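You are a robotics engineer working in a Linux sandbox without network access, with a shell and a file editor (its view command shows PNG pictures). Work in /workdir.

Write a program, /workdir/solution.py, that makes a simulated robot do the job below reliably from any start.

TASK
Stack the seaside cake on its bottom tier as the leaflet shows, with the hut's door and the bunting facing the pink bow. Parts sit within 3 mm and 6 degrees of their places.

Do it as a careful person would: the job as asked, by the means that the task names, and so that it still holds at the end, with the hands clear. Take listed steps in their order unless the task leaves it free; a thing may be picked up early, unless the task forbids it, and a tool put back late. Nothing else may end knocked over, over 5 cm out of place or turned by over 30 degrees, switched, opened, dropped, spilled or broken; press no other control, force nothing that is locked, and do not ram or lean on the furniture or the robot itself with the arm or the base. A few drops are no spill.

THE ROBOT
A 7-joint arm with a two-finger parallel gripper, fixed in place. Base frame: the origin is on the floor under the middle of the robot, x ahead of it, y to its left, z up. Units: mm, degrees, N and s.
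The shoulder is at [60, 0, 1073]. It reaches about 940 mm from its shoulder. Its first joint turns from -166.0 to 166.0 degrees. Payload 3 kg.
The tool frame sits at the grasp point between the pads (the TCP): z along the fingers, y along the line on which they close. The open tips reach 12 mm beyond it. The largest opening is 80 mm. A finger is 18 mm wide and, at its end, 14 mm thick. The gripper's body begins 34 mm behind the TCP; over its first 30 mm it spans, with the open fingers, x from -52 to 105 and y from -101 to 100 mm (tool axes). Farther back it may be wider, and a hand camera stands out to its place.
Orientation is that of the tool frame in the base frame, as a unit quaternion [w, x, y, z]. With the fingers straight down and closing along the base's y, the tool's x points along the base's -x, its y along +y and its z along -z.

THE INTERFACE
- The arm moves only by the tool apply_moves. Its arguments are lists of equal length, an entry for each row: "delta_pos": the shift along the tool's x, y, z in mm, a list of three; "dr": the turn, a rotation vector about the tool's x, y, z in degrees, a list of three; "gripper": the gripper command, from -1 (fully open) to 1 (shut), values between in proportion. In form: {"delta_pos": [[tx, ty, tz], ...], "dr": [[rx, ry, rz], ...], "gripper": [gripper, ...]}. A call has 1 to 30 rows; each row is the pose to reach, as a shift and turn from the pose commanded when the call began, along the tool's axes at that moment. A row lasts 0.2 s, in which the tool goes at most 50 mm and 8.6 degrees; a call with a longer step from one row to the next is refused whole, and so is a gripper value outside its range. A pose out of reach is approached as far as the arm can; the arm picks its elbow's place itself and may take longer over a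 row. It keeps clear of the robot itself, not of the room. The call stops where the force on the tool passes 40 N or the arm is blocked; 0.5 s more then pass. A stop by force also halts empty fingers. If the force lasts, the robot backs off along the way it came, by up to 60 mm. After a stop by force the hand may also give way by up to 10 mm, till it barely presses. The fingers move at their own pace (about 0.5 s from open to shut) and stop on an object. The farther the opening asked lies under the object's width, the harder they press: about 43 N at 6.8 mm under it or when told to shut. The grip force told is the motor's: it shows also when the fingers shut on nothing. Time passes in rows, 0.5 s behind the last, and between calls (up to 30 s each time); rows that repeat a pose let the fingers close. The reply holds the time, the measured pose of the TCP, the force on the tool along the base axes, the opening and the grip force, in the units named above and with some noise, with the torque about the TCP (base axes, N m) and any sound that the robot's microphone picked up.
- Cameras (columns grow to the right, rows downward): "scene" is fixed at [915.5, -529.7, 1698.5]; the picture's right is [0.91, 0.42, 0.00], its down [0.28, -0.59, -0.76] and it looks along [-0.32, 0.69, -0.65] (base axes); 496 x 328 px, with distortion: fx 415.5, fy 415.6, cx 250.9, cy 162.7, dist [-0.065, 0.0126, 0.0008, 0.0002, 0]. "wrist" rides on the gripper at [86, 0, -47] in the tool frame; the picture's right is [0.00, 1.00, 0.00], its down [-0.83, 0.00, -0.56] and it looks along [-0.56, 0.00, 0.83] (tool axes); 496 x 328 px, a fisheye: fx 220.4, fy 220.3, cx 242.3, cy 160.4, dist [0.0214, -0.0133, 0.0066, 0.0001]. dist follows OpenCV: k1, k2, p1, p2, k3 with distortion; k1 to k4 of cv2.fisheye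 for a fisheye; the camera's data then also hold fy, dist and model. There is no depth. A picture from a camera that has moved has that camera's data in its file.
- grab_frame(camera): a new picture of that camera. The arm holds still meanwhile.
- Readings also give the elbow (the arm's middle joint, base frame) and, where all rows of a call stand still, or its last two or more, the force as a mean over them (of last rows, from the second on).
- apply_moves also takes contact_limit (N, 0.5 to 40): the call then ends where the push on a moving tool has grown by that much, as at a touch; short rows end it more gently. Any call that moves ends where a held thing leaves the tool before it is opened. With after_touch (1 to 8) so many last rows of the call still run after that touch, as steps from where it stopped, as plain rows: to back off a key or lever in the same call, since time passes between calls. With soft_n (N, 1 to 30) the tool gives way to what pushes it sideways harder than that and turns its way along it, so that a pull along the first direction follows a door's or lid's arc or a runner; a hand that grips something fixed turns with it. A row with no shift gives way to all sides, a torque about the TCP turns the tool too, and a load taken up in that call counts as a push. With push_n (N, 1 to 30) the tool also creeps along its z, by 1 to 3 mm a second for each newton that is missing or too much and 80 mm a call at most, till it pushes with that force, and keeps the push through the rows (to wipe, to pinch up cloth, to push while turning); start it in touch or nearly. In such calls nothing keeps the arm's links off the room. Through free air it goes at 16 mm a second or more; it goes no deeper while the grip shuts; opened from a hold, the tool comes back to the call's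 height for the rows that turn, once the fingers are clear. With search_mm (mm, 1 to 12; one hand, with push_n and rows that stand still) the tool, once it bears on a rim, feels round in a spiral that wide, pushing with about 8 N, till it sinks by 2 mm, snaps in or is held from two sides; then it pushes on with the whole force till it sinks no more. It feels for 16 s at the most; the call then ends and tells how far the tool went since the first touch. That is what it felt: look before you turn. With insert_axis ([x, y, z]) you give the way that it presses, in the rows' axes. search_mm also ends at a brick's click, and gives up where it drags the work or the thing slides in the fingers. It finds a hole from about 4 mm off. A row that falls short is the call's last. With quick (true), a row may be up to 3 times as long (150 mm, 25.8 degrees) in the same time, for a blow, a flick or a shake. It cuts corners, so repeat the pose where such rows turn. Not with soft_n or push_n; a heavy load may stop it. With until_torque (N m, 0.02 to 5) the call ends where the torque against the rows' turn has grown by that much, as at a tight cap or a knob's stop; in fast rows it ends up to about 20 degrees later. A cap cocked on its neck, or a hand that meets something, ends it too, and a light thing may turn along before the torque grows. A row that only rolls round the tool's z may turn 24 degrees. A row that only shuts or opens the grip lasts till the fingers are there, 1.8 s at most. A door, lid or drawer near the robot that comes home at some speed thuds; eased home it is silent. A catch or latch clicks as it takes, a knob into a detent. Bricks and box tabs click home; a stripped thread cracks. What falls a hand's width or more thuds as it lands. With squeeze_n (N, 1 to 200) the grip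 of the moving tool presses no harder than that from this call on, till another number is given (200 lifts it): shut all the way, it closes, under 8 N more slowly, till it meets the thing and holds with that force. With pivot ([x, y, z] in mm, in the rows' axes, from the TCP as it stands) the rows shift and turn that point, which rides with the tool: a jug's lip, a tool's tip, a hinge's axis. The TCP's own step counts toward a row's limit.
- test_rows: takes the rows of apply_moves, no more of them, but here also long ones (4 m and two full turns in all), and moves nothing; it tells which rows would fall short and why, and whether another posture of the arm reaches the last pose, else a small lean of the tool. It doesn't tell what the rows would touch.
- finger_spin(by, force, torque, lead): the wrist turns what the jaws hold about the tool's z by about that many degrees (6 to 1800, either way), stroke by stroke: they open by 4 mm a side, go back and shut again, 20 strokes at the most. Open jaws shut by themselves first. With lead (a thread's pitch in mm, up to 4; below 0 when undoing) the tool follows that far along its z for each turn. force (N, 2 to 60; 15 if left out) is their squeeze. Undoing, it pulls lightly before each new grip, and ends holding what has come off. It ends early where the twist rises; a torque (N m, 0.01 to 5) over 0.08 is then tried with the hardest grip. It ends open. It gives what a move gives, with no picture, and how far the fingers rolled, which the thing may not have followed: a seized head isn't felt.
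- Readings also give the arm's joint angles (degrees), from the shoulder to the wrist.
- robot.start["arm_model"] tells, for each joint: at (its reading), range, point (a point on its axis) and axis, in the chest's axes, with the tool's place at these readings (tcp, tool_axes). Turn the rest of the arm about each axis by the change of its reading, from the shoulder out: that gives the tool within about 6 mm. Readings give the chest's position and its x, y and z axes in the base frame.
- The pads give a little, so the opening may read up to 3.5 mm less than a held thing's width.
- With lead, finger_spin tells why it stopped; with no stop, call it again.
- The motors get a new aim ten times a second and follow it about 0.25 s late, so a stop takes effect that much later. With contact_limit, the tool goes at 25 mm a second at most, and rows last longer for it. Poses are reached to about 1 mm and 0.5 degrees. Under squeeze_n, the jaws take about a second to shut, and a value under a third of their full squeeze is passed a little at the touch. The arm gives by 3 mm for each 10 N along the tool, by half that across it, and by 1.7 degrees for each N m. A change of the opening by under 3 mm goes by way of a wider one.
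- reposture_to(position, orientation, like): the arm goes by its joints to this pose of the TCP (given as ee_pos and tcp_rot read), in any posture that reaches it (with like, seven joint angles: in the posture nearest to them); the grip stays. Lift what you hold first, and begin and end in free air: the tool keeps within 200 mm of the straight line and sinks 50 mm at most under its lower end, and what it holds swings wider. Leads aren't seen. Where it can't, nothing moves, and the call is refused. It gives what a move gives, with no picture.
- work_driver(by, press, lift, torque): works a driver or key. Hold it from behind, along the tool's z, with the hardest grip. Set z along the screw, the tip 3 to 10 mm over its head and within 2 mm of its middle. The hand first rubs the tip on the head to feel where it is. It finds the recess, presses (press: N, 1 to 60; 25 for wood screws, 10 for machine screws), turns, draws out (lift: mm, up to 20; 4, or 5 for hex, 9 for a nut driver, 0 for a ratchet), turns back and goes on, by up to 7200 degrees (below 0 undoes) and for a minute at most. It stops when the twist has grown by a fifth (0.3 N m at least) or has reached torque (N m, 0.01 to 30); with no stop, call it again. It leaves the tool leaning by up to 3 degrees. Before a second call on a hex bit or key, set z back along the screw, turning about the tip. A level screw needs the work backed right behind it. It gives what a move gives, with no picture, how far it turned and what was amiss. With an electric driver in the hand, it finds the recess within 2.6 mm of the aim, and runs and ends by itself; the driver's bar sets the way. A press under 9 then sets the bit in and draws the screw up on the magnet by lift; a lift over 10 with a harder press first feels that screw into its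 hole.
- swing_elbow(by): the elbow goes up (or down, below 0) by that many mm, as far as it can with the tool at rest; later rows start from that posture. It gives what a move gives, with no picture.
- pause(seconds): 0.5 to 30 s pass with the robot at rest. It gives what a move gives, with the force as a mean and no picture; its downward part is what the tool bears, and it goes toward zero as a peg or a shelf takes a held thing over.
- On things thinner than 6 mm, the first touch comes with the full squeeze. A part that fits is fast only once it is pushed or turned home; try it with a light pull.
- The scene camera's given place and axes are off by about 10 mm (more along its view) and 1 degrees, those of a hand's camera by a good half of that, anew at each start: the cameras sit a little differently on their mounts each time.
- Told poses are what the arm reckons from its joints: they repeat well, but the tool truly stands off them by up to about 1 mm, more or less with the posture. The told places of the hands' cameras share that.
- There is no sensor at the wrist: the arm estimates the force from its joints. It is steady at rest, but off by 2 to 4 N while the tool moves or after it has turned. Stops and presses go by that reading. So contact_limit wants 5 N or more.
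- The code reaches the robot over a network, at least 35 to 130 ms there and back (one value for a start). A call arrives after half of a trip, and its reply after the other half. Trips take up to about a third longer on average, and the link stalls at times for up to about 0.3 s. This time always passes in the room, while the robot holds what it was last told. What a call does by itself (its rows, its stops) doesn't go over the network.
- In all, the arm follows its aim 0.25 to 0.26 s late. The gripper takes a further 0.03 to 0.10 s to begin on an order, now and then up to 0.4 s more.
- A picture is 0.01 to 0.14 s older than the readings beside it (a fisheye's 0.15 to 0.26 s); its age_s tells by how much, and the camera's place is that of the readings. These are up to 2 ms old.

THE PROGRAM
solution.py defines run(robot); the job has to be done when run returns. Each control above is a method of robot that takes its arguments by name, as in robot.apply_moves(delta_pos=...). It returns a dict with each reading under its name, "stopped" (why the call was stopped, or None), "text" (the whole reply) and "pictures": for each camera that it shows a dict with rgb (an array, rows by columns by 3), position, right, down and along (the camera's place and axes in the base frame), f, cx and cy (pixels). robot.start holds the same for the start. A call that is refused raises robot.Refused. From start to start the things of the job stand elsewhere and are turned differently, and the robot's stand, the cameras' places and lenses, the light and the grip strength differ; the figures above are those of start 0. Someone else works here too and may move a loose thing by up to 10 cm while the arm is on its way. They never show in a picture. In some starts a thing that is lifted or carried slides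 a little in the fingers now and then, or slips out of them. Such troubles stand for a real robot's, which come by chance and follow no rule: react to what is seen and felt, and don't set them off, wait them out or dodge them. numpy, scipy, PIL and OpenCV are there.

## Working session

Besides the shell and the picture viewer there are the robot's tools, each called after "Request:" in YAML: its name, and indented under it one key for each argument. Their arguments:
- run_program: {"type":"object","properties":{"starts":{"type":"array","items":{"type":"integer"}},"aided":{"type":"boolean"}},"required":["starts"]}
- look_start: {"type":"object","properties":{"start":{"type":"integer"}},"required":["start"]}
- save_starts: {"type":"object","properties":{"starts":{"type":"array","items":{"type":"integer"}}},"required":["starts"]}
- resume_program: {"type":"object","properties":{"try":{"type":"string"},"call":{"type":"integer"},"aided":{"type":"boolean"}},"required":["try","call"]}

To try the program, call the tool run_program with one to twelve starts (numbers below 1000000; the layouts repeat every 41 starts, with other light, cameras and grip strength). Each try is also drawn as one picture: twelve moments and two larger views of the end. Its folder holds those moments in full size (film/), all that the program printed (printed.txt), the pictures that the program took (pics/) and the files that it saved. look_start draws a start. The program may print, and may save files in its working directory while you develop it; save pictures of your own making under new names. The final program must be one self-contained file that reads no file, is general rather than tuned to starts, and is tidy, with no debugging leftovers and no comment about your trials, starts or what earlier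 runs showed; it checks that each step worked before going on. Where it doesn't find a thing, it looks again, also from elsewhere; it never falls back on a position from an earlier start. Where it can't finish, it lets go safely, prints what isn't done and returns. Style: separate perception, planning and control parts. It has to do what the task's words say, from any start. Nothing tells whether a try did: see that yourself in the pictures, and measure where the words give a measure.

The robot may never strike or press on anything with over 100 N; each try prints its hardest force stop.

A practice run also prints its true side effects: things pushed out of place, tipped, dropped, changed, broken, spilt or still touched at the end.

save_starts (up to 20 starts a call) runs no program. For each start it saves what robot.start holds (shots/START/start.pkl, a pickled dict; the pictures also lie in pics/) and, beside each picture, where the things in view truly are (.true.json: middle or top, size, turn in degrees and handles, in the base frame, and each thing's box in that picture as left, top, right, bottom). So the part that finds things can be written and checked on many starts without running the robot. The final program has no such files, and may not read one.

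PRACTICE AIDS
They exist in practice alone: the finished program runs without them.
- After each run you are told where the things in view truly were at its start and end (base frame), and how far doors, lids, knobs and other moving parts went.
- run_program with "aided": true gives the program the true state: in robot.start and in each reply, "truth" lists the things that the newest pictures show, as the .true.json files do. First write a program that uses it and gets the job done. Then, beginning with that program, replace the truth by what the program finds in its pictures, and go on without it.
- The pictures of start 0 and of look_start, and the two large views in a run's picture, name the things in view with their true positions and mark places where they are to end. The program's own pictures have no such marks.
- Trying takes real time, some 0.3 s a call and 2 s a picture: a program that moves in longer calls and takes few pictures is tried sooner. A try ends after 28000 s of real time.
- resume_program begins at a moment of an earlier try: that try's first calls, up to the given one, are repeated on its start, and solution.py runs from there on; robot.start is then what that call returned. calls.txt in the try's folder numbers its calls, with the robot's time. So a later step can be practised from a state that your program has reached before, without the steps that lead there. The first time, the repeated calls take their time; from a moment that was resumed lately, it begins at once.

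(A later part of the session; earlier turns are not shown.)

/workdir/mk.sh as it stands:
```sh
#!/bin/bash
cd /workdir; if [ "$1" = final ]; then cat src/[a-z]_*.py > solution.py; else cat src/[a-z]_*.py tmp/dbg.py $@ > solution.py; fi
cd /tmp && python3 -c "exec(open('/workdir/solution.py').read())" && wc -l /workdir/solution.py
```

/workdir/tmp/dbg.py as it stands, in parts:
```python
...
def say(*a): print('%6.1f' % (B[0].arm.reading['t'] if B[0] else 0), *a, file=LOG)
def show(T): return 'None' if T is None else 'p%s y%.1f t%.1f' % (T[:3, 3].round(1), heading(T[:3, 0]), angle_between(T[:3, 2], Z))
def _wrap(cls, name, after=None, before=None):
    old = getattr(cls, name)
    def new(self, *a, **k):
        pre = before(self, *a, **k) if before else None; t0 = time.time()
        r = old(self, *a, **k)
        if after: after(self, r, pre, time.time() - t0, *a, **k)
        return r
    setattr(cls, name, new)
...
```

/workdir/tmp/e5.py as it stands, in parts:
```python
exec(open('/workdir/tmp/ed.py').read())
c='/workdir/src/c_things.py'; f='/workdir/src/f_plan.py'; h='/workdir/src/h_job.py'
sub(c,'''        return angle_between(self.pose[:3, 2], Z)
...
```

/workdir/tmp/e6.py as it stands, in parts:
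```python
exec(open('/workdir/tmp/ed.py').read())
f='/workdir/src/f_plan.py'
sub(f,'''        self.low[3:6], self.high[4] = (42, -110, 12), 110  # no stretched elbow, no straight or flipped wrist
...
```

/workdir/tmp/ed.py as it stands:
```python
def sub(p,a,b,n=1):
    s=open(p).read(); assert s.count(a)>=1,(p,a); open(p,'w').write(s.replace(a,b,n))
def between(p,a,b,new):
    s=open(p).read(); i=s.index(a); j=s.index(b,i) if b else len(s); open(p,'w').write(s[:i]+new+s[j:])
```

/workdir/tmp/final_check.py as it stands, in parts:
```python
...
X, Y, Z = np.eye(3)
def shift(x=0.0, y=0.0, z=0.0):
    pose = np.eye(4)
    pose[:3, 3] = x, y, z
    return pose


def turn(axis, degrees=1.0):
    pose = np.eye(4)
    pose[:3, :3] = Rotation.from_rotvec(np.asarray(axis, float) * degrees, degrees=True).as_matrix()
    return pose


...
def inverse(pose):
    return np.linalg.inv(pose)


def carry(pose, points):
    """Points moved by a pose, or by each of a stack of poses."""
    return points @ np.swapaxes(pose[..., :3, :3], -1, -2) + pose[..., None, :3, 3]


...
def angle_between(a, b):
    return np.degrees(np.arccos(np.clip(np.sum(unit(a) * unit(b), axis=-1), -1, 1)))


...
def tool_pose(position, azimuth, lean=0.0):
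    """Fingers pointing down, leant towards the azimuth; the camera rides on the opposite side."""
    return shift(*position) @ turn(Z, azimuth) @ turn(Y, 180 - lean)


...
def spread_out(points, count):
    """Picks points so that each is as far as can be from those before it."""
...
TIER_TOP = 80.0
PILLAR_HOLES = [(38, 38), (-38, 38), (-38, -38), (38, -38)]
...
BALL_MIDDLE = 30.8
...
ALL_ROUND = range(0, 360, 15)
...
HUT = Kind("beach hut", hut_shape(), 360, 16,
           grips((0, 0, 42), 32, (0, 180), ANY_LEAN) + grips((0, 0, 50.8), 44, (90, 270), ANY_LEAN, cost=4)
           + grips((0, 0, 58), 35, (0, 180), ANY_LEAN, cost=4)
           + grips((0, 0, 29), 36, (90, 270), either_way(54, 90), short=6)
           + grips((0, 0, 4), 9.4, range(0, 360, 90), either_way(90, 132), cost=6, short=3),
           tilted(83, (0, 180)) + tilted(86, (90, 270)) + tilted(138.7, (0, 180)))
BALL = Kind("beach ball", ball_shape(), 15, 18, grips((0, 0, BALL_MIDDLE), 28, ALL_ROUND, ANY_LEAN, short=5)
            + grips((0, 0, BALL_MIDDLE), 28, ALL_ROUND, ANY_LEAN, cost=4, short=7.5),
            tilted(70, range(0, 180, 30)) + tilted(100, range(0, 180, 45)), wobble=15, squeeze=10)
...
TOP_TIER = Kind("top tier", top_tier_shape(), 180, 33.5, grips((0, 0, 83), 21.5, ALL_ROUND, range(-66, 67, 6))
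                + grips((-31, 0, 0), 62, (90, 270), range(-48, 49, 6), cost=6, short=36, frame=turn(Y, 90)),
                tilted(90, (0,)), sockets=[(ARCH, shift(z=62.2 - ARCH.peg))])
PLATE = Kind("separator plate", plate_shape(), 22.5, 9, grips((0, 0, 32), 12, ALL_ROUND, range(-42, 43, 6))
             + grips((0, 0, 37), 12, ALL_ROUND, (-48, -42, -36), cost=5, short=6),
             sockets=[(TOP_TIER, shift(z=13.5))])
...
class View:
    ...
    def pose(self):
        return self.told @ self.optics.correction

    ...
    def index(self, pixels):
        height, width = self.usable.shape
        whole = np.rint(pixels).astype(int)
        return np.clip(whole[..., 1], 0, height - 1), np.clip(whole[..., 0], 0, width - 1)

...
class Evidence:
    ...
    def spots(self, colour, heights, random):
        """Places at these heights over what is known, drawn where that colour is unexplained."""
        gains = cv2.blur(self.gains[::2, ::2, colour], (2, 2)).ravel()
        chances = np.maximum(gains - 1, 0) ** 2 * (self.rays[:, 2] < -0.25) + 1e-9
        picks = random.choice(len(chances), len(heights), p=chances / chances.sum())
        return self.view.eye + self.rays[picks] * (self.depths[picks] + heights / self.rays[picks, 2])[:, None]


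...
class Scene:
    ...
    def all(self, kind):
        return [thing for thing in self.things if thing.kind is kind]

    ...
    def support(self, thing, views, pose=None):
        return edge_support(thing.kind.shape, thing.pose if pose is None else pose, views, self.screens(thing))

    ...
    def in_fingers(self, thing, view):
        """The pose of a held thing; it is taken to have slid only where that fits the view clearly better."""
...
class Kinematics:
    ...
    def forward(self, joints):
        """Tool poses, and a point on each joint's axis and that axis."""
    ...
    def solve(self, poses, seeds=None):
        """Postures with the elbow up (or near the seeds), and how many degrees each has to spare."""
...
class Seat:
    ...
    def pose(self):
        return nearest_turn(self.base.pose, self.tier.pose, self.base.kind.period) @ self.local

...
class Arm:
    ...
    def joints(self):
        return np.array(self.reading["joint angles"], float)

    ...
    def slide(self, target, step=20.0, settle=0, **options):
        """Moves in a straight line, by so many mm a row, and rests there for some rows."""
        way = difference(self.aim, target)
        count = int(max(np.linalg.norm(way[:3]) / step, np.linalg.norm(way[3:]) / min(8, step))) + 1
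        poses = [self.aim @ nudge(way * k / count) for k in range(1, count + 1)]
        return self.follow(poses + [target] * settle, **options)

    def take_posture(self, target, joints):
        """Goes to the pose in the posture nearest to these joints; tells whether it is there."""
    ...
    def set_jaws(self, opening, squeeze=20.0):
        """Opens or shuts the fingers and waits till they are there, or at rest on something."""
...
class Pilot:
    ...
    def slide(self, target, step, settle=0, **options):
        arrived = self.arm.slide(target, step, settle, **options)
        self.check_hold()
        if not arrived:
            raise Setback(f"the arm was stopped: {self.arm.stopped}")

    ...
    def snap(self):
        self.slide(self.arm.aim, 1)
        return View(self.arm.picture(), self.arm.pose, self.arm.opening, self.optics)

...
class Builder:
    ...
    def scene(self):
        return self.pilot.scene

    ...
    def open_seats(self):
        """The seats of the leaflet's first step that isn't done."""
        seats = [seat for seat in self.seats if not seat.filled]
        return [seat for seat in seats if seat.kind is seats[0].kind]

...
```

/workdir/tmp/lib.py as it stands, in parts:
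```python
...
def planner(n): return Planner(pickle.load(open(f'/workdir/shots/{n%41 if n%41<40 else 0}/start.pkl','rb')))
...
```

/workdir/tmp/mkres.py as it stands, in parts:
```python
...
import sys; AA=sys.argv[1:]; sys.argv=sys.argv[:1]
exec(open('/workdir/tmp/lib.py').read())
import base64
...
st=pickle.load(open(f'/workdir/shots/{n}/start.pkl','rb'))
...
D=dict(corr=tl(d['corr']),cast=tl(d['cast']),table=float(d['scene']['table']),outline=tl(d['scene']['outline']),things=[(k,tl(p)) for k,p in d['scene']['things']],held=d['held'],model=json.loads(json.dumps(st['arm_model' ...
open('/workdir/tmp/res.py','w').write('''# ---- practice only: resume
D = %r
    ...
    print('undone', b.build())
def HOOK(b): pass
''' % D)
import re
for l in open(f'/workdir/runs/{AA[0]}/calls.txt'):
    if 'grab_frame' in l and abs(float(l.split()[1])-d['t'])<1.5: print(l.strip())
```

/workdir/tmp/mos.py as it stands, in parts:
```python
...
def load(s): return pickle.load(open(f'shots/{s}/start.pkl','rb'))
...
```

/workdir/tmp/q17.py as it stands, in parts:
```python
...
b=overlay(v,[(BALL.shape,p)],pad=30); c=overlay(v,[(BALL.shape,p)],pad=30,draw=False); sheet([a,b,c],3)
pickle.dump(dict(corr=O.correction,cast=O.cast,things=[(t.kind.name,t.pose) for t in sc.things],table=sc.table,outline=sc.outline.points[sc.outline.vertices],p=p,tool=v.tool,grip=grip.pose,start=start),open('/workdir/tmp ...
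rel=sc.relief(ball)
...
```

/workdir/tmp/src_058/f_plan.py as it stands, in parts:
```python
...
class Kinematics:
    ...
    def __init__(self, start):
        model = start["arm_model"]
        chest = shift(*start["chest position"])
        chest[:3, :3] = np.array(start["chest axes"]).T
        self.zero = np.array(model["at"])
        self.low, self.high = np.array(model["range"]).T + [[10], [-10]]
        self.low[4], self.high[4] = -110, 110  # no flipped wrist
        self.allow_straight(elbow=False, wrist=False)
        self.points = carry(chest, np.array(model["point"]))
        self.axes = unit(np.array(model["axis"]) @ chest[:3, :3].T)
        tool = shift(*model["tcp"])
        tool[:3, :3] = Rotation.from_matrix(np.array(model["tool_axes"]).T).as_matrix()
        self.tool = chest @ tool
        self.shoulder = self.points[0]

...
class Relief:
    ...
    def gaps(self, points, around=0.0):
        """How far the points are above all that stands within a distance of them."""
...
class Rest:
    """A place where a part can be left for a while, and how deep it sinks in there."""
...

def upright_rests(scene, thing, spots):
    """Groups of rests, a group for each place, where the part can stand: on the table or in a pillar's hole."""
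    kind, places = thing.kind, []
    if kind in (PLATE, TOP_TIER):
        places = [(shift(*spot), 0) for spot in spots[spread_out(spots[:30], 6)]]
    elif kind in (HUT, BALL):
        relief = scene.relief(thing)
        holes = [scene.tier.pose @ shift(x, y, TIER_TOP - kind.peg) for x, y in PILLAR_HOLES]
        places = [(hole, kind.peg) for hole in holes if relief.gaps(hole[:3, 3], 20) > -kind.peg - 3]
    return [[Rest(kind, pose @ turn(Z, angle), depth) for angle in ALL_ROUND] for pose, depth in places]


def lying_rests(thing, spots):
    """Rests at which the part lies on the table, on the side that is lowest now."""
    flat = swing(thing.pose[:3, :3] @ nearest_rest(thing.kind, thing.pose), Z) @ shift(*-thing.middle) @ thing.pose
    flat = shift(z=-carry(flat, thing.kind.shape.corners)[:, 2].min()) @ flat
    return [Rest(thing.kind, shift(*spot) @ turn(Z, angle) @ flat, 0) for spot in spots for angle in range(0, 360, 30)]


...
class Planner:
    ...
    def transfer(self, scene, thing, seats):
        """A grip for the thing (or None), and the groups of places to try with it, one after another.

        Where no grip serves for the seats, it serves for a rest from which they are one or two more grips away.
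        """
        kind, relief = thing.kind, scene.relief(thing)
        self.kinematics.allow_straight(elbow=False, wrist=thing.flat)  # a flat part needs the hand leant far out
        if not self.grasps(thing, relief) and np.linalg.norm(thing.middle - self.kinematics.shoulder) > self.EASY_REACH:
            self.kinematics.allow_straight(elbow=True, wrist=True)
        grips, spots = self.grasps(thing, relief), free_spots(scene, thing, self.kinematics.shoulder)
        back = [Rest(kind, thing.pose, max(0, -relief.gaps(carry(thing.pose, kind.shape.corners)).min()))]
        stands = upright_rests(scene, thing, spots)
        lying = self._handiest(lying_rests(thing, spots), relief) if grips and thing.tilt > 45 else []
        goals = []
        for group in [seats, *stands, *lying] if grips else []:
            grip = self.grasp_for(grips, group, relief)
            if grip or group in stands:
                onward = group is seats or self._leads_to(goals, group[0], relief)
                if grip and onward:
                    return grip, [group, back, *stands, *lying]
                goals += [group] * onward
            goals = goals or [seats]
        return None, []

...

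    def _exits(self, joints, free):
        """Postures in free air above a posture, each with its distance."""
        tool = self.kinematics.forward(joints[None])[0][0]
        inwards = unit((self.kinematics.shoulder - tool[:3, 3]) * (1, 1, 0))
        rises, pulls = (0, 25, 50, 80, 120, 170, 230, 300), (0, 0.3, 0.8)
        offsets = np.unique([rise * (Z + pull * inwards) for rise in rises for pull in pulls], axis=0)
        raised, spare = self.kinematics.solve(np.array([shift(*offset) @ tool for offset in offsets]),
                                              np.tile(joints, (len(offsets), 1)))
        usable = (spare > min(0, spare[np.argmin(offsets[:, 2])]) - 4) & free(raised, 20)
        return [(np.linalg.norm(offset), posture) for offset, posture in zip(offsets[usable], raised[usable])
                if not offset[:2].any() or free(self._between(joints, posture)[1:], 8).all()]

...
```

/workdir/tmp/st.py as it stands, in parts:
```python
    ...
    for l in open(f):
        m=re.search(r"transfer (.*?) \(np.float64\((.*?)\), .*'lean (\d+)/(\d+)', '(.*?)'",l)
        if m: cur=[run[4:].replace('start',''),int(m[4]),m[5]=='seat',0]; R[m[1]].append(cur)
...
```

```bash
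cd /workdir && cp -r src tmp/src_060 && cat > tmp/e1.py <<'EOF'
exec(open('/workdir/tmp/ed.py').read())
F='/workdir/src/f_plan.py'
between(F,'def upright_rests','def lying_rests','''def spare_holes(scene, thing):
    """The free pillar holes, as places where a part with a short peg can wait."""
    relief, peg = scene.relief(thing), thing.kind.peg
    holes = [scene.tier.pose @ shift(x, y, TIER_TOP - peg) for x, y in PILLAR_HOLES]
    return [hole for hole in holes if relief.gaps(hole[:3, 3], 20) > -peg - 3]


def upright_rests(kind, places, depth):
    """Groups of rests, a group for each place, at which the part stands turned any way."""
    return [[Rest(kind, place @ turn(Z, angle), depth) for angle in ALL_ROUND] for place in places]


''')
sub(F,'''        stands = upright_rests(scene, thing, spots)
''','''        on_table = upright_rests(kind, [shift(*spot) for spot in spots[spread_out(spots[:30], 6)]], 0)
        in_holes = upright_rests(kind, spare_holes(scene, thing), kind.peg) if kind in (HUT, BALL) else []
        stands = on_table if kind in (PLATE, TOP_TIER) else in_holes
''')
sub(F,'return grip, [group, back, *stands, *lying]','return grip, [group, back, *in_holes, *lying, *on_table]')
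EOF
python3 tmp/e1.py && cat > tmp/mk1013.py <<'EOF'
exec(open('/workdir/tmp/lib.py').read())
d=pickle.load(open('/workdir/tmp/s1013.pkl','rb')); st=pickle.load(open(f'/workdir/shots/{1013%41}/start.pkl','rb'))
tl=lambda a: None if a is None else np.asarray(a).tolist()
D=dict(corr=tl(d['corr']),cast=tl(d['cast']),table=float(d['table']),outline=tl(d['outline']),things=[(k,tl(p)) for k,p in d['things']],held=len(d['things'])-1,model=json.loads(json.dumps(st['arm_model'],default=tl)))
s=open('/workdir/tmp/mkres.py').read(); t=s[s.index("'''# ---- practice")+3:s.index("''' % D")]%D
t+='''def HOOK(b):
    th = b.pilot.held; now = th.pose; th.pose = np.array(%r)
    b.grip, b.places = b.planner.transfer(b.scene, th, b.open_seats()); th.pose = now
'''%tl(d['start'])
open('/workdir/tmp/res.py','w').write(t)
EOF
python3 tmp/mk1013.py && ./mk.sh tmp/res.py
```

```text
2151 /workdir/solution.py
```

Request:
resume_program:
  try: "060_start1013"
  call: 101
  aided: true

```text
start 1013: the program ran to its end; ended at 968 s after 492 calls; force stops 0; side effects: none; picture: runs/061_start1013/film.png
truly, at the start (base frame, mm): bottom tier middle [216.0, 510.0, 780.0], turned 61.0 degrees; cake pillar middle [-27.0, 463.0, 801.0], turned 0.0 degrees; cake pillar middle [37.0, 463.0, 801.0], turned 0.0 degrees; cake pillar middle [-27.0, 527.0, 801.0], turned 0.0 degrees; cake pillar middle [37.0, 527.0, 801.0], turned 0.0 degrees; separator plate middle [-39.0, 676.0, 763.0], turned 179.0 degrees; top tier middle [382.0, 750.0, 796.0], turned 130.0 degrees; beach hut middle [423.0, 403.0, 775.0], turned 102.0 degrees; beach ball middle [518.0, 399.0, 762.0], turned -138.0 degrees; bunting arch middle [485.0, 546.0, 799.0], turned 0.0 degrees
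truly, at the end (base frame, mm): bottom tier middle [215.0, 508.0, 780.0], turned 61.0 degrees; cake pillar middle [230.0, 457.0, 839.0], turned 78.0 degrees; cake pillar middle [164.0, 493.0, 839.0], turned 105.0 degrees; separator plate middle [215.0, 508.0, 911.0], turned -28.0 degrees; top tier middle [215.0, 508.0, 957.0], turned -119.0 degrees; bunting arch middle [216.0, 508.0, 998.0], turned 61.0 degrees
Setback: the beach ball has shifted in the fingers.
Setback: the beach ball had to be put back.
Setback: the beach ball has shifted in the fingers.
Setback: the beach ball had to be put back.
Setback: the beach ball has shifted in the fingers.
Setback: the beach ball had to be put back.
undone []
```

```bash
cd /workdir && grep -n -E "ball|SETBACK|place |follow" runs/061_start1013/trace.txt | sed 's/np.float64//' | cut -c1-200 | head -50; echo; sed -n 1,75p runs/061_start1013/trace.txt | grep -E "sight|press" | cut -c1-200
```

```text
1: 174.7 transfer beach ball ((0.3), 28, 'lean 0/0', 'seat') 3.6s
3: 184.3 SETBACK the beach ball has shifted in the fingers v 0
4: 196.8 place True False
8: 214.8 place False True
9: 214.8 SETBACK the beach ball had to be put back v 4
10: 240.0 locate beach ball [7, 8] True p[517.6 395.7 741. ] y131.8 t0.0 0.84 ERR [ 0.6 -1.3  1.4] y-0 t0 1.7s
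11: 240.0 transfer beach ball ((0.3), 28, 'lean 0/0', 'seat') 5.0s
12: 261.1 picked beach ball v 9 w 26.6
15: 281.0 SETBACK the beach ball has shifted in the fingers v 11
16: 293.9 place True False
20: 312.1 place False True
21: 312.1 SETBACK the beach ball had to be put back v 15
22: 337.2 locate beach ball [18, 19] True p[517.4 395.3 741. ] y133.0 t0.0 0.84 ERR [ 0.4 -1.7  1.4] y0 t0 1.4s
23: 337.2 transfer beach ball ((0.3), 28, 'lean 0/0', 'seat') 2.8s
24: 358.1 picked beach ball v 20 w 26.6
26: 374.1 SETBACK the beach ball has shifted in the fingers v 21
27: 386.4 place True False
31: 403.9 place False True
32: 403.9 SETBACK the beach ball had to be put back v 25
33: 428.8 locate beach ball [28, 29] True p[517.  395.2 741. ] y133.9 t0.0 0.85 ERR [ 0.  -1.8  1.4] y-0 t0 1.4s
34: 428.8 transfer beach ball ((0.3), 28, 'lean 0/0', 'seat') 2.6s
35: 450.0 picked beach ball v 30 w 26.4
39: 485.4 released beach ball v 33 [ 0.2  1.4 -0.  -0.   0.  -0.1] 0.89 ERR [ 1.3 -1.1  1.4] y-0 t0

 181.5 sight 0 hand [-1.6  1.  -5.8  0.7  9.9 -0.7] 0.87 base [-0.2 -0.3 -0.  -0.1] 0.89 w 26.4 ERR [ 1.  -1.6  1.1] y-0 t11
 204.3 sight 3 hand [-0.1 -0.5  0.1  0.3  1.1  0.2] 0.87 w 26.4 ERR [ 0.9 -1.4  1.3] y-0 t1
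 206.7 sight 4 hand [-0.3  0.2  0.  -0.   0.7  0. ] 0.89 w 26.4 ERR [ 1.  -1.1  1.4] y-0 t0
 210.9 press 8 8 True went 3.1 side [-0.1  0.5] [0.1, -0.2, 1.8]
 275.0 sight 10 hand [-1.8  0.3 -5.3  0.   9.3  0.1] 0.87 base [-0.4 -0.3 -0.  -0.1] 0.88 w 26.4 ERR [ 0.9 -1.2  1.1] y0 t9
 278.6 sight 11 hand [ 0.2 -0.2  0.1  1.1  0.4  1.4] 0.86 base [ 0.4 -0.2 -0.   0.1] 0.88 w 26.4 ERR [ 1.1 -1.4  1.1] y-1 t1
 301.1 sight 14 hand [-0.1 -0.2  0.1 -0.1  0.3  0.1] 0.86 w 26.4 ERR [ 0.6 -1.5  1.2] y-1 t0
 303.6 sight 15 hand [-0.  -0.  -0.4 -0.1  0.3  0. ] 0.87 w 26.4 ERR [ 0.9 -1.2  1.6] y-1 t1
 307.8 press 8 8 True went 3.1 side [0.2 0.1] [-0.9, -0.8, -0.8]
 371.5 sight 21 hand [-1.2  0.1 -5.2  2.5  7.   0.9] 0.90 base [ 0.  -0.2 -0.  -0.1] 0.88 w 26.4 ERR [ 1.2 -0.5  0.8] y-1 t7
 393.5 sight 24 hand [-0.1 -0.2  0.  -0.5  0.6  0.2] 0.88 w 26.4 ERR [ 0.4 -1.9  1.2] y-1 t1
 395.9 sight 25 hand [-0.1  0.4  0.  -0.2  0.5 -0. ] 0.90 w 26.4 ERR [ 0.3 -1.5  1.5] y-1 t1
 399.7 press 8 8 True went 3.3 side [0.1 0.1] [-2.6, -1.0, -0.1]
 463.5 sight 31 hand [-1.7  0.1 -4.3  1.4  3.6  1. ] 0.86 base [-0.3 -0.2  0.  -0.1] 0.89 w 26.4 ERR [ 0.6 -2.1  0.8] y-0 t7
 466.3 sight 32 hand [ 0.4  0.1 -0.2  0.3  2.5 -0. ] 0.90 base [ 0.4 -0.  -0.  -0. ] 0.88 w 26.4 ERR [ 0.9 -1.5  1.6] y-0 t4
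 480.4 press 26 12 False went 24.4 side [-0.2 -0.2] [0.6, 1.1, -0.1]
 534.3 sight 37 hand [ 0.2  0.4  0.3 -0.2 -0.   0.1] 0.72 base [ 0.2  0.5 -0.   0.3] 0.93 w 23.5 ERR [ 0.6 -1.2  0.9] y1 t0
 536.8 sight 38 hand [ 0.2 -0.2  0.2  0.   0.  -0. ] 0.73 base [-0.2  0.3 -0.   0. ] 0.91 w 23.5 ERR [ 0.4 -1.1  0.9] y1 t0
 553.0 press 46 12 False went 44.3 side [0.  0.8] [0.9, 2.9, 2.5]
 596.0 sight 43 hand [-0.3  0.5  0.1  0.3 -0.5 -0.1] 0.75 base [-0.4  0.2 -0.   0. ] 0.91 w 23.5 ERR [ 0.7 -1.1  0.8] y1 t0
 598.6 sight 44 hand [ 0.3 -0.2  0.3 -0.   0.1 -0.1] 0.76 base [ 0.4 -0.2 -0.   0.2] 0.88 w 23.5 ERR [ 1.2 -0.9  0.1] y1 t0
 614.9 press 46 12 False went 44.5 side [ 0.2 -0.1] [1.2, 0.7, 2.1]
 667.1 sight 49 hand [ 0.4  0.1 -0.2 -0.  -0.1 -0.1] 0.74 base [-0.1 -0.7 -0.  -0.2] 0.90 w 23.8 ERR [ 0.5 -0.2  1. ] y1 t0
 669.9 sight 50 hand [ 0.5  0.2  0.2  0.1 -0.  -0.2] 0.74 base [-0.   0.2 -0.  -0.1] 0.88 w 23.8 ERR [ 0.6 -0.5  0.6] y1 t0
 679.8 press 46 12 False went 43.0 side [ 0.4 -0.3] [-0.1, -1.8, 3.5]
 732.9 sight 55 hand [ 0.3  0.2 -0.2 -0.2 -0.  -0.1] 0.74 base [-0.1  0.4 -0.   0.3] 0.83 w 24.7 ERR [ 1.  -0.5  0.6] y-2 t0
 735.7 sight 56 hand [ 0.6 -0.4  0.2  0.1 -0.  -0.1] 0.73 base [-0.3 -0.1 -0.   0.1] 0.83 w 24.7 ERR [ 0.5 -0.5  1.1] y-2 t0
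 751.7 press 46 12 False went 44.1 side [-0.4  0.4] [0.4, -0.8, 0.7]
 802.6 sight 61 hand [ 0.7  0.4  0.2 -0.1  0.1 -0.3] 0.70 base [ 0.  0.  0. -0.] 0.77 w 11.5 ERR [ 0.1 -1.2  0.3] y-0 t0
 805.4 sight 62 hand [-0.2  0.1  0.   0.  -0.1 -0. ] 0.69 base [ 0.  0.  0. -0.] 0.76 w 11.5 ERR [ 0.2 -0.3  0.8] y0 t0
 809.1 press 12 6 True went 6.7 side [0.3 0.3] [0.5, 0.6, 1.3]
 814.5 press 12 6 False went 12.1 side [0.1 0.2] [0.1, 1.2, -2.1]
 820.0 press 12 6 True went 6.9 side [-0.4  0.5] [-1.4, 1.8, -2.0]
```

```bash
cd /workdir && grep -h "picked beach ball" runs/04[4-8]*/trace.txt runs/050*/trace.txt | awk '{print $NF}' | sort | uniq -c | tr '\n' ';'; echo; grep -h "picked beach ball" runs/05[89]*/trace.txt | awk '{print $NF}' | sort | uniq -c | tr '\n' ';'; cp tmp/res.py tmp/res1013.py; cat > tmp/exp.py <<'EOF'
def HOOK(b):
    p, arm, sc = b.pilot, b.arm, b.scene; th = p.held; p.held = None
    th.pose = np.array(START); arm.asked_opening = 48
    def look(tag):
        v = p.snap(); th.pose = v.tool @ hold[0]; T = sc.in_fingers(th, v); hold[0] = inverse(v.tool) @ T
        print(tag, 'centre', carry(hold[0], BALL_MIDDLE * Z[None])[0].round(1), 'tilt %.1f' % angle_between(hold[0][:3, 2], -Z), '%.2f' % sc.support(th, [v], T), 'w', arm.opening, 'f', arm.reading['gripper_force'], 'z', arm.pose[2, 3].round(1))
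    hold = [inverse(arm.pose) @ th.pose]
    look('open')
    arm.set_jaws(0, FORCE); look('shut')
    p.slide(arm.aim, 1, 10); look('waited')
    p.slide(shift(z=40) @ arm.aim, 8); look('lifted')
    p.slide(shift(z=150) @ arm.aim, 40); look('raised')
    p.slide(arm.aim, 1, 29); p.slide(arm.aim, 1, 29); look('waited')
    b.build = lambda: []
EOF
python3 - <<'EOF'
import pickle
d=pickle.load(open('/workdir/tmp/s1013.pkl','rb'))
open('/workdir/tmp/f10.py','w').write('START=%r\nFORCE=10\n'%d['start'].tolist())
open('/workdir/tmp/f20.py','w').write('START=%r\nFORCE=20\n'%d['start'].tolist())
EOF
./mk.sh tmp/res1013.py tmp/exp.py tmp/f10.py
```

```text
      1 21.7;      1 24.9;      1 25.3;      2 25.4;      2 25.5;      1 25.7;      2 25.8;      3 25.9;      4 26.0;      2 26.1;     13 26.2;      5 26.3;      3 26.4;      2 26.5;
      2 25.5;      1 25.6;      1 25.7;      2 25.8;      1 26.1;      2 26.2;      2 26.3;      3 26.4;      1 26.5;      2 26.6;      4 26.7;      1 26.8;      1 26.9;2167 /workdir/solution.py
```

Request:
resume_program:
  try: "060_start1013"
  call: 92
  aided: true

```text
start 1013: the program ran to its end; ended at 185 s after 20 calls; force stops 0; side effects: sc ball is still touched; picture: runs/062_start1013/film.png
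truly, at the start (base frame, mm): bottom tier middle [216.0, 510.0, 780.0], turned 61.0 degrees; cake pillar middle [-27.0, 463.0, 801.0], turned 0.0 degrees; cake pillar middle [37.0, 463.0, 801.0], turned 0.0 degrees; cake pillar middle [-27.0, 527.0, 801.0], turned 0.0 degrees; cake pillar middle [37.0, 527.0, 801.0], turned 0.0 degrees; separator plate middle [-39.0, 676.0, 763.0], turned 179.0 degrees; top tier middle [382.0, 750.0, 796.0], turned 130.0 degrees; beach hut middle [423.0, 403.0, 775.0], turned 102.0 degrees; beach ball middle [518.0, 399.0, 762.0], turned -138.0 degrees; bunting arch middle [485.0, 546.0, 799.0], turned 0.0 degrees
truly, at the end (base frame, mm): bottom tier middle [216.0, 510.0, 780.0], turned 61.0 degrees; cake pillar middle [-27.0, 463.0, 801.0], turned 0.0 degrees; cake pillar middle [37.0, 463.0, 801.0], turned 0.0 degrees; cake pillar middle [-27.0, 527.0, 801.0], turned 0.0 degrees; cake pillar middle [37.0, 527.0, 801.0], turned 0.0 degrees; separator plate middle [-39.0, 676.0, 763.0], turned 179.0 degrees; top tier middle [382.0, 750.0, 796.0], turned 130.0 degrees; beach hut middle [216.0, 510.0, 839.0], turned 61.0 degrees; beach ball middle [517.0, 398.0, 952.0], turned -137.0 degrees; bunting arch middle [485.0, 546.0, 799.0], turned 0.0 degrees
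open centre [-0.4  0.2  5.3] tilt 0.3 0.85 w 47.5 f 0.1 z 777.0
shut centre [-0.5  0.2  5.2] tilt 0.2 0.86 w 26.6 f 10.2 z 776.9
waited centre [-0.5  0.3  5.2] tilt 0.2 0.87 w 26.6 f 10.4 z 776.9
lifted centre [-0.7  0.1  5.1] tilt 0.5 0.86 w 26.6 f 9.9 z 816.3
raised centre [-0.4  0.2  5.4] tilt 0.6 0.84 w 26.6 f 10.6 z 966.5
waited centre [-0.4  0.2  5.3] tilt 0.6 0.84 w 26.6 f 10.3 z 966.5
undone []
```

```bash
cd /workdir && grep -n "posture" runs/061_start1013/trace.txt | cut -c1-160 | head; grep -B3 -A1 reposture runs/061_start1013/calls.txt | awk '/reposture/ {printf "%s:%.1f ", $1, $2-p} {p=$2}'; cat > tmp/exp.py <<'EOF'
def HOOK(b):
    p, arm, sc = b.pilot, b.arm, b.scene; th = p.held; seat = b.open_seats()[0]
    def look(tag):
        v = p.snap(); th.pose = v.tool @ hold[0]; T = sc.in_fingers(th, v); hold[0] = inverse(v.tool) @ T
        print(tag, 'centre', carry(hold[0], BALL_MIDDLE * Z[None])[0].round(1), 'tilt %.1f' % angle_between(hold[0][:3, 2], -Z), '%.2f' % sc.support(th, [v], T), 'w', arm.opening, show(arm.pose), arm.joints.round())
    hold = [inverse(tool_pose((0, 0, 35.8), 180))]; p.in_hand = hold[0]
    look('arrived')
    (goal,), _ = b.planner.kinematics.solve(arm.aim[None]); print('goal', goal.round())
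    t = arm.reading['t']; arm.take_posture(arm.aim, goal); print(arm.reading['text'][:900], arm.reading['t'] - t)
    look('repostured')
    b.build = lambda: []
EOF
./mk.sh tmp/res1013.py tmp/exp.py
```

```text
81: 872.4 posture True [  69.    1.    0.  120.   12.   64. -118.] [  45.    1.   25.  120.   12.   64. -118.] None
2:1.0 6:1.1 10:1.1 14:1.2 18:1.5 22:0.9 26:0.9 30:0.9 34:1.0 39:1.4 43:1.2 47:1.1 56:1.0 80:1.2 84:1.4 88:1.0 98:2.4 103:0.8 109:1.4 113:1.8 117:1.3 132:1.3 136:1.8 141:1.0 145:1.3 149:1.1 159:2.5 168:1.2 172:1.8 176:1.3 191:1.5 195:1.9 200:1.0 204:1.2 208:1.1 218:2.5 224:1.2 228:1.5 232:1.3 247:1.4 251:1.5 256:1.1 260:1.4 264:1.0 274:2.4 298:0.9 302:1.0 306:1.0 316:1.3 340:1.3 344:0.9 348:0.9 357:1.2 381:0.9 385:1.1 389:1.3 399:0.9 418:1.2 422:0.9 426:1.0 437:0.9 461:1.3 465:1.2 469:1.2 478:1.8 506:0.8 510:1.2 514:1.0 523:1.5 545:0.9 549:1.2 553:0.9 562:1.1 583:1.2 587:1.6 591:0.9 2162 /workdir/solution.py
```

Request:
resume_program:
  try: "060_start1013"
  call: 97
  aided: true

```text
start 1013: the program ran to its end; ended at 175 s after 6 calls; force stops 0; side effects: sc ball is still touched; picture: runs/063_start1013/film.png
truly, at the start (base frame, mm): bottom tier middle [216.0, 510.0, 780.0], turned 61.0 degrees; cake pillar middle [-27.0, 463.0, 801.0], turned 0.0 degrees; cake pillar middle [37.0, 463.0, 801.0], turned 0.0 degrees; cake pillar middle [-27.0, 527.0, 801.0], turned 0.0 degrees; cake pillar middle [37.0, 527.0, 801.0], turned 0.0 degrees; separator plate middle [-39.0, 676.0, 763.0], turned 179.0 degrees; top tier middle [382.0, 750.0, 796.0], turned 130.0 degrees; beach hut middle [423.0, 403.0, 775.0], turned 102.0 degrees; beach ball middle [518.0, 399.0, 762.0], turned -138.0 degrees; bunting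 arch middle [485.0, 546.0, 799.0], turned 0.0 degrees
truly, at the end (base frame, mm): bottom tier middle [216.0, 510.0, 780.0], turned 61.0 degrees; cake pillar middle [-27.0, 463.0, 801.0], turned 0.0 degrees; cake pillar middle [37.0, 463.0, 801.0], turned 0.0 degrees; cake pillar middle [-27.0, 527.0, 801.0], turned 0.0 degrees; cake pillar middle [37.0, 527.0, 801.0], turned 0.0 degrees; separator plate middle [-39.0, 676.0, 763.0], turned 179.0 degrees; top tier middle [382.0, 750.0, 796.0], turned 130.0 degrees; beach hut middle [216.0, 510.0, 839.0], turned 61.0 degrees; beach ball middle [249.0, 571.0, 876.0], turned 152.0 degrees; bunting arch middle [485.0, 546.0, 799.0], turned 0.0 degrees; leaflet middle [67.0, 901.0, 873.0], turned -12.0 degrees
arrived centre [-0.4 -0.   5. ] tilt 0.3 0.82 w 26.6 p[250.1 569.5 885.5] y60.8 t179.8 [  20.   38.   55.  114.  -42.   50. -142.]
goal [  72.   23.    0.  116.   -0.   40. -169.]
t: 174.1
ee_pos: [249.8, 569.5, 885.4]
tcp_rot: [0.001, 0.862, 0.507, 0.002]
contact_force: [0.5, 1.2, -0.6]
ft_torque: [-0.23, -0.59, -0.14]
gripper_width: 26.4
gripper_force: 10.7
joint angles: [72.5, 23.2, -0.9, 116.3, 0.3, 40.5, -169.5]
elbow: [121.1, 191.0, 1331.1]
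chest position: [-0.2, -0.0, 1073.1]
chest axes: [[1.0, 0.0, 0.0], [0.0, 1.0, 0.0], [0.0, 0.0, 1.0]] 2.6999999999999886
repostured centre [-1.3 -0.1 -0.4] tilt 12.0 0.87 w 26.4 p[249.8 569.5 885.2] y60.9 t179.7 [  72.   23.   -1.  116.    0.   40. -169.]
undone []
```

```bash
cd /workdir && cat > tmp/q18.py <<'EOF'
exec(open('/workdir/tmp/lib.py').read())
K=planner(1013).kinematics
a=np.array([20,38,55,114,-42,50,-142.]); b=np.array([72.5,23.2,-0.9,116.3,0.3,40.5,-169.5])
T=K.forward(np.linspace(a,b,9))[0]
for t in T: print((t[:3,3]-T[-1][:3,3]).round(1),'tilt %.1f'%angle_between(t[:3,2],-Z),'tip',(carry(t,35.8*Z[None])[0]-carry(T[-1],35.8*Z[None])[0]).round(1))
EOF
python3 tmp/q18.py; grep -n "take_posture" src/*.py
```

```text
[ 3.5 -1.3  0.9] tilt 0.6 tip [ 3.8 -1.3  0.9]
[ -6.   -7.4 -19.1] tilt 2.6 tip [ -6.2  -9.  -19. ]
[-11.5 -12.5 -32.9] tilt 4.6 tip [-12.1 -15.3 -32.8]
[-13.7 -15.8 -40.8] tilt 5.8 tip [-14.4 -19.4 -40.6]
[-13.4 -17.  -42.9] tilt 6.2 tip [-14.  -20.8 -42.7]
[-11.1 -15.8 -39.5] tilt 5.7 tip [-11.6 -19.3 -39.4]
[ -7.8 -12.3 -31. ] tilt 4.5 tip [ -8.1 -15.1 -30.9]
[ -3.9  -6.9 -17.7] tilt 2.6 tip [ -4.   -8.5 -17.6]
[0. 0. 0.] tilt 0.2 tip [0. 0. 0.]
src/g_arm.py:66:    def take_posture(self, target, joints):
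src/h_job.py:59:        arrived = not arm.stopped and arm.take_posture(target, goal)
src/h_job.py:67:            if not (self.arm.follow(poses[1:]) and self.arm.take_posture(poses[-1], postures[-1])):
```

```bash
cd /workdir && cat > tmp/e1.py <<'EOF'
exec(open('/workdir/tmp/ed.py').read())
F,H='/workdir/src/f_plan.py','/workdir/src/h_job.py'
sub(F,'''    def _exits(self, joints, free):''','''    def elbow_stages(self, start, goal):
        """Postures by way of which the elbow is swung; in one long swing the tool would sag far from its pose."""
        first, middle, last = self.kinematics.forward(np.linspace(start, goal, 3))[0][:, :3, 3]
        sag = np.linalg.norm(middle - (first + last) / 2)
        return np.linspace(start, goal, int(np.sqrt(sag / 5)) + 2)[1:]

    def _exits(self, joints, free):''')
sub(H,'''        arrived = not arm.stopped and arm.take_posture(target, goal)
''','''        stages = self.planner.elbow_stages(arm.joints, goal)
        arrived = not arm.stopped and all(arm.take_posture(target, posture) for posture in stages)
''')
EOF
python3 tmp/e1.py && cat >> tmp/dbg.py <<'EOF'
def _sag(s, a, b):
    f, m, l = s.kinematics.forward(np.linspace(a, b, 3))[0][:, :3, 3]; return m - (f + l) / 2
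_wrap(Planner, 'elbow_stages', lambda s, r, p, dt, a, b: len(r) > 1 and say('stages', len(r), _sag(s, a, b).round(), a.round(), b.round()))
_wrap(Arm, 'take_posture', lambda s, r, p, dt, T, j: np.linalg.norm(_sag(B[0].planner, p, s.joints)) > 8 and say('SAG', _sag(B[0].planner, p, s.joints).round(), p.round(), s.joints.round(), j.round()), lambda s, T, j: s.joints)
EOF
./mk.sh
```

```text
2140 /workdir/solution.py
```

Request:
run_program:
  starts: [1013,419,421,422,423,424,425,426]
  aided: true

```text
start 1013: the program ran to its end; ended at 812 s after 483 calls; force stops 0; side effects: none; picture: runs/064_start1013/film.png
truly, at the start (base frame, mm): bottom tier middle [216.0, 510.0, 780.0], turned 61.0 degrees; cake pillar middle [-27.0, 463.0, 801.0], turned 0.0 degrees; cake pillar middle [37.0, 463.0, 801.0], turned 0.0 degrees; cake pillar middle [-27.0, 527.0, 801.0], turned 0.0 degrees; cake pillar middle [37.0, 527.0, 801.0], turned 0.0 degrees; separator plate middle [-39.0, 676.0, 763.0], turned 179.0 degrees; top tier middle [382.0, 750.0, 796.0], turned 130.0 degrees; beach hut middle [423.0, 403.0, 775.0], turned 102.0 degrees; beach ball middle [518.0, 399.0, 762.0], turned -138.0 degrees; bunting arch middle [485.0, 546.0, 799.0], turned 0.0 degrees
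truly, at the end (base frame, mm): bottom tier middle [215.0, 509.0, 780.0], turned 61.0 degrees; cake pillar middle [230.0, 458.0, 839.0], turned 60.0 degrees; cake pillar middle [164.0, 494.0, 839.0], turned 90.0 degrees; separator plate middle [215.0, 509.0, 911.0], turned -28.0 degrees; top tier middle [214.0, 510.0, 957.0], turned -119.0 degrees; bunting arch middle [216.0, 509.0, 997.0], turned 61.0 degrees
Setback: the beach hut isn't where it was.
The cake is stacked.

start 419: the program ran to its end; ended at 775 s after 500 calls; force stops 0; side effects: none; picture: runs/064_start419/film.png
truly, at the start (base frame, mm): bottom tier middle [564.0, 377.0, 780.0], turned 159.0 degrees; cake pillar middle [273.0, 453.0, 801.0], turned -45.0 degrees; cake pillar middle [318.0, 407.0, 801.0], turned -45.0 degrees; cake pillar middle [318.0, 498.0, 801.0], turned -45.0 degrees; cake pillar middle [363.0, 453.0, 801.0], turned -45.0 degrees; separator plate middle [411.0, 647.0, 763.0], turned 24.0 degrees; top tier middle [894.0, 283.0, 796.0], turned 68.0 degrees; beach hut middle [470.0, 204.0, 775.0], turned 102.0 degrees; beach ball middle [791.0, 45.0, 762.0], turned 59.0 degrees; bunting arch middle [694.0, 149.0, 799.0], turned -45.0 degrees
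truly, at the end (base frame, mm): bottom tier middle [564.0, 376.0, 780.0], turned 159.0 degrees; cake pillar middle [613.0, 399.0, 839.0], turned -157.0 degrees; cake pillar middle [515.0, 354.0, 839.0], turned 175.0 degrees; cake pillar middle [586.0, 328.0, 839.0], turned 173.0 degrees; separator plate middle [565.0, 377.0, 911.0], turned -21.0 degrees; top tier middle [565.0, 376.0, 957.0], turned -20.0 degrees; beach hut middle [564.0, 377.0, 839.0], turned 159.0 degrees; beach ball middle [500.0, 401.0, 824.0], turned -171.0 degrees; bunting arch middle [565.0, 378.0, 997.0], turned 160.0 degrees
Setback: the fingers didn't close on the beach ball.
Setback: the beach ball isn't where it was.
Setback: the top tier slipped out of the fingers.
The cake is stacked.

start 421: the program ran to its end; ended at 725 s after 483 calls; force stops 0; side effects: none; picture: runs/064_start421/film.png
truly, at the start (base frame, mm): bottom tier middle [636.0, 285.0, 780.0], turned -48.0 degrees; cake pillar middle [379.0, 417.0, 801.0], turned -45.0 degrees; cake pillar middle [424.0, 372.0, 801.0], turned -45.0 degrees; cake pillar middle [424.0, 463.0, 801.0], turned -45.0 degrees; cake pillar middle [469.0, 417.0, 801.0], turned -45.0 degrees; separator plate middle [460.0, 603.0, 763.0], turned -72.0 degrees; top tier middle [910.0, 222.0, 796.0], turned 100.0 degrees; beach hut middle [666.0, 55.0, 775.0], turned 85.0 degrees; beach ball middle [761.0, -21.0, 762.0], turned 88.0 degrees; bunting arch middle [800.0, 114.0, 799.0], turned -45.0 degrees
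truly, at the end (base frame, mm): bottom tier middle [636.0, 284.0, 780.0], turned -48.0 degrees; cake pillar middle [690.0, 282.0, 839.0], turned -40.0 degrees; cake pillar middle [583.0, 287.0, 839.0], turned -46.0 degrees; cake pillar middle [634.0, 231.0, 839.0], turned -56.0 degrees; separator plate middle [637.0, 285.0, 911.0], turned -47.0 degrees; top tier middle [637.0, 285.0, 957.0], turned 132.0 degrees; beach hut middle [637.0, 284.0, 839.0], turned -48.0 degrees; beach ball middle [683.0, 233.0, 824.0], turned 57.0 degrees; bunting arch middle [637.0, 285.0, 998.0], turned -48.0 degrees
Setback: the fingers didn't close on the beach ball.
Setback: the beach ball isn't where it was.
The cake is stacked.

start 422: the program ran to its end; ended at 623 s after 410 calls; force stops 0; side effects: none; picture: runs/064_start422/film.png
truly, at the start (base frame, mm): bottom tier middle [374.0, 551.0, 780.0], turned -45.0 degrees; cake pillar middle [96.0, 629.0, 801.0], turned -45.0 degrees; cake pillar middle [141.0, 584.0, 801.0], turned -45.0 degrees; cake pillar middle [141.0, 675.0, 801.0], turned -45.0 degrees; cake pillar middle [186.0, 629.0, 801.0], turned -45.0 degrees; separator plate middle [208.0, 815.0, 763.0], turned -145.0 degrees; top tier middle [603.0, 490.0, 796.0], turned -14.0 degrees; beach hut middle [336.0, 377.0, 775.0], turned 160.0 degrees; beach ball middle [628.0, 273.0, 762.0], turned 147.0 degrees; bunting arch middle [517.0, 326.0, 799.0], turned -45.0 degrees
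truly, at the end (base frame, mm): bottom tier middle [374.0, 551.0, 780.0], turned -45.0 degrees; cake pillar middle [427.0, 551.0, 839.0], turned -132.0 degrees; cake pillar middle [374.0, 605.0, 839.0], turned -135.0 degrees; cake pillar middle [374.0, 497.0, 839.0], turned -127.0 degrees; cake pillar middle [320.0, 551.0, 839.0], turned -136.0 degrees; separator plate middle [374.0, 551.0, 911.0], turned -45.0 degrees; top tier middle [375.0, 551.0, 957.0], turned -45.0 degrees; beach hut middle [374.0, 551.0, 839.0], turned -45.0 degrees; beach ball middle [423.0, 503.0, 824.0], turned 90.0 degrees; bunting arch middle [375.0, 551.0, 997.0], turned -45.0 degrees
The cake is stacked.

start 423: the program ran to its end; ended at 578 s after 397 calls; force stops 0; side effects: none; picture: runs/064_start423/film.png
truly, at the start (base frame, mm): bottom tier middle [271.0, 627.0, 780.0], turned -8.0 degrees; cake pillar middle [23.0, 463.0, 801.0], turned 0.0 degrees; cake pillar middle [87.0, 463.0, 801.0], turned 0.0 degrees; cake pillar middle [23.0, 527.0, 801.0], turned 0.0 degrees; cake pillar middle [87.0, 527.0, 801.0], turned 0.0 degrees; separator plate middle [28.0, 683.0, 763.0], turned 6.0 degrees; top tier middle [616.0, 656.0, 796.0], turned 118.0 degrees; beach hut middle [685.0, 504.0, 775.0], turned -33.0 degrees; beach ball middle [327.0, 455.0, 762.0], turned 29.0 degrees; bunting arch middle [535.0, 546.0, 799.0], turned 0.0 degrees
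truly, at the end (base frame, mm): bottom tier middle [271.0, 627.0, 780.0], turned -8.0 degrees; cake pillar middle [315.0, 659.0, 839.0], turned -5.0 degrees; cake pillar middle [303.0, 584.0, 839.0], turned -1.0 degrees; cake pillar middle [228.0, 595.0, 839.0], turned -8.0 degrees; separator plate middle [272.0, 627.0, 911.0], turned -9.0 degrees; top tier middle [271.0, 627.0, 957.0], turned -9.0 degrees; beach hut middle [272.0, 627.0, 839.0], turned -8.0 degrees; beach ball middle [340.0, 617.0, 824.0], turned -68.0 degrees; bunting arch middle [271.0, 627.0, 998.0], turned -9.0 degrees
The cake is stacked.

start 424: the program ran to its end; ended at 619 s after 410 calls; force stops 0; side effects: none; picture: runs/064_start424/film.png
truly, at the start (base frame, mm): bottom tier middle [194.0, 609.0, 780.0], turned -101.0 degrees; cake pillar middle [-77.0, 463.0, 801.0], turned 0.0 degrees; cake pillar middle [-13.0, 463.0, 801.0], turned 0.0 degrees; cake pillar middle [-77.0, 527.0, 801.0], turned 0.0 degrees; cake pillar middle [-13.0, 527.0, 801.0], turned 0.0 degrees; separator plate middle [-84.0, 662.0, 763.0], turned 115.0 degrees; top tier middle [403.0, 759.0, 796.0], turned 15.0 degrees; beach hut middle [469.0, 399.0, 775.0], turned 152.0 degrees; beach ball middle [635.0, 556.0, 753.0], turned -77.0 degrees; bunting arch middle [435.0, 546.0, 799.0], turned 0.0 degrees
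truly, at the end (base frame, mm): bottom tier middle [193.0, 609.0, 780.0], turned -101.0 degrees; cake pillar middle [163.0, 653.0, 839.0], turned -99.0 degrees; cake pillar middle [149.0, 579.0, 839.0], turned -102.0 degrees; cake pillar middle [224.0, 564.0, 839.0], turned -100.0 degrees; separator plate middle [194.0, 609.0, 911.0], turned 79.0 degrees; top tier middle [194.0, 609.0, 957.0], turned -101.0 degrees; beach hut middle [194.0, 608.0, 839.0], turned -101.0 degrees; beach ball middle [180.0, 541.0, 824.0], turned -161.0 degrees; bunting arch middle [195.0, 609.0, 998.0], turned -101.0 degrees
The cake is stacked.

start 425: the program ran to its end; ended at 626 s after 429 calls; force stops 0; side effects: none; picture: runs/064_start425/film.png
truly, at the start (base frame, mm): bottom tier middle [514.0, 364.0, 780.0], turned -31.0 degrees; cake pillar middle [237.0, 488.0, 801.0], turned -45.0 degrees; cake pillar middle [283.0, 443.0, 801.0], turned -45.0 degrees; cake pillar middle [283.0, 533.0, 801.0], turned -45.0 degrees; cake pillar middle [328.0, 488.0, 801.0], turned -45.0 degrees; separator plate middle [405.0, 623.0, 763.0], turned -17.0 degrees; top tier middle [796.0, 232.0, 796.0], turned 152.0 degrees; beach hut middle [539.0, 137.0, 775.0], turned 138.0 degrees; beach ball middle [747.0, 501.0, 762.0], turned 109.0 degrees; bunting arch middle [658.0, 185.0, 799.0], turned -45.0 degrees
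truly, at the end (base frame, mm): bottom tier middle [513.0, 364.0, 780.0], turned -31.0 degrees; cake pillar middle [461.0, 351.0, 839.0], turned -120.0 degrees; cake pillar middle [526.0, 312.0, 839.0], turned -121.0 degrees; separator plate middle [513.0, 364.0, 911.0], turned -121.0 degrees; top tier middle [514.0, 364.0, 957.0], turned 149.0 degrees; beach hut middle [513.0, 364.0, 839.0], turned -31.0 degrees; beach ball middle [572.0, 328.0, 824.0], turned 179.0 degrees; bunting arch middle [515.0, 366.0, 997.0], turned -31.0 degrees
Setback: the cake pillar slipped out of the fingers.
The cake is stacked.

start 426: the program ran to its end; ended at 641 s after 401 calls; force stops 0; side effects: none; picture: runs/064_start426/film.png
truly, at the start (base frame, mm): bottom tier middle [458.0, 324.0, 780.0], turned 44.0 degrees; cake pillar middle [202.0, 453.0, 801.0], turned -45.0 degrees; cake pillar middle [247.0, 407.0, 801.0], turned -45.0 degrees; cake pillar middle [247.0, 498.0, 801.0], turned -45.0 degrees; cake pillar middle [293.0, 453.0, 801.0], turned -45.0 degrees; separator plate middle [355.0, 567.0, 763.0], turned -40.0 degrees; top tier middle [733.0, 284.0, 796.0], turned -149.0 degrees; beach hut middle [690.0, 6.0, 775.0], turned -37.0 degrees; beach ball middle [516.0, 178.0, 762.0], turned 82.0 degrees; bunting arch middle [623.0, 149.0, 799.0], turned -45.0 degrees
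truly, at the end (base frame, mm): bottom tier middle [457.0, 324.0, 780.0], turned 44.0 degrees; cake pillar middle [458.0, 377.0, 839.0], turned -114.0 degrees; cake pillar middle [404.0, 324.0, 839.0], turned -134.0 degrees; cake pillar middle [457.0, 270.0, 839.0], turned -135.0 degrees; separator plate middle [458.0, 324.0, 911.0], turned 45.0 degrees; top tier middle [457.0, 323.0, 957.0], turned 44.0 degrees; beach hut middle [457.0, 324.0, 839.0], turned 45.0 degrees; beach ball middle [507.0, 372.0, 824.0], turned 134.0 degrees; bunting arch middle [458.0, 322.0, 998.0], turned 44.0 degrees
The cake is stacked.
```

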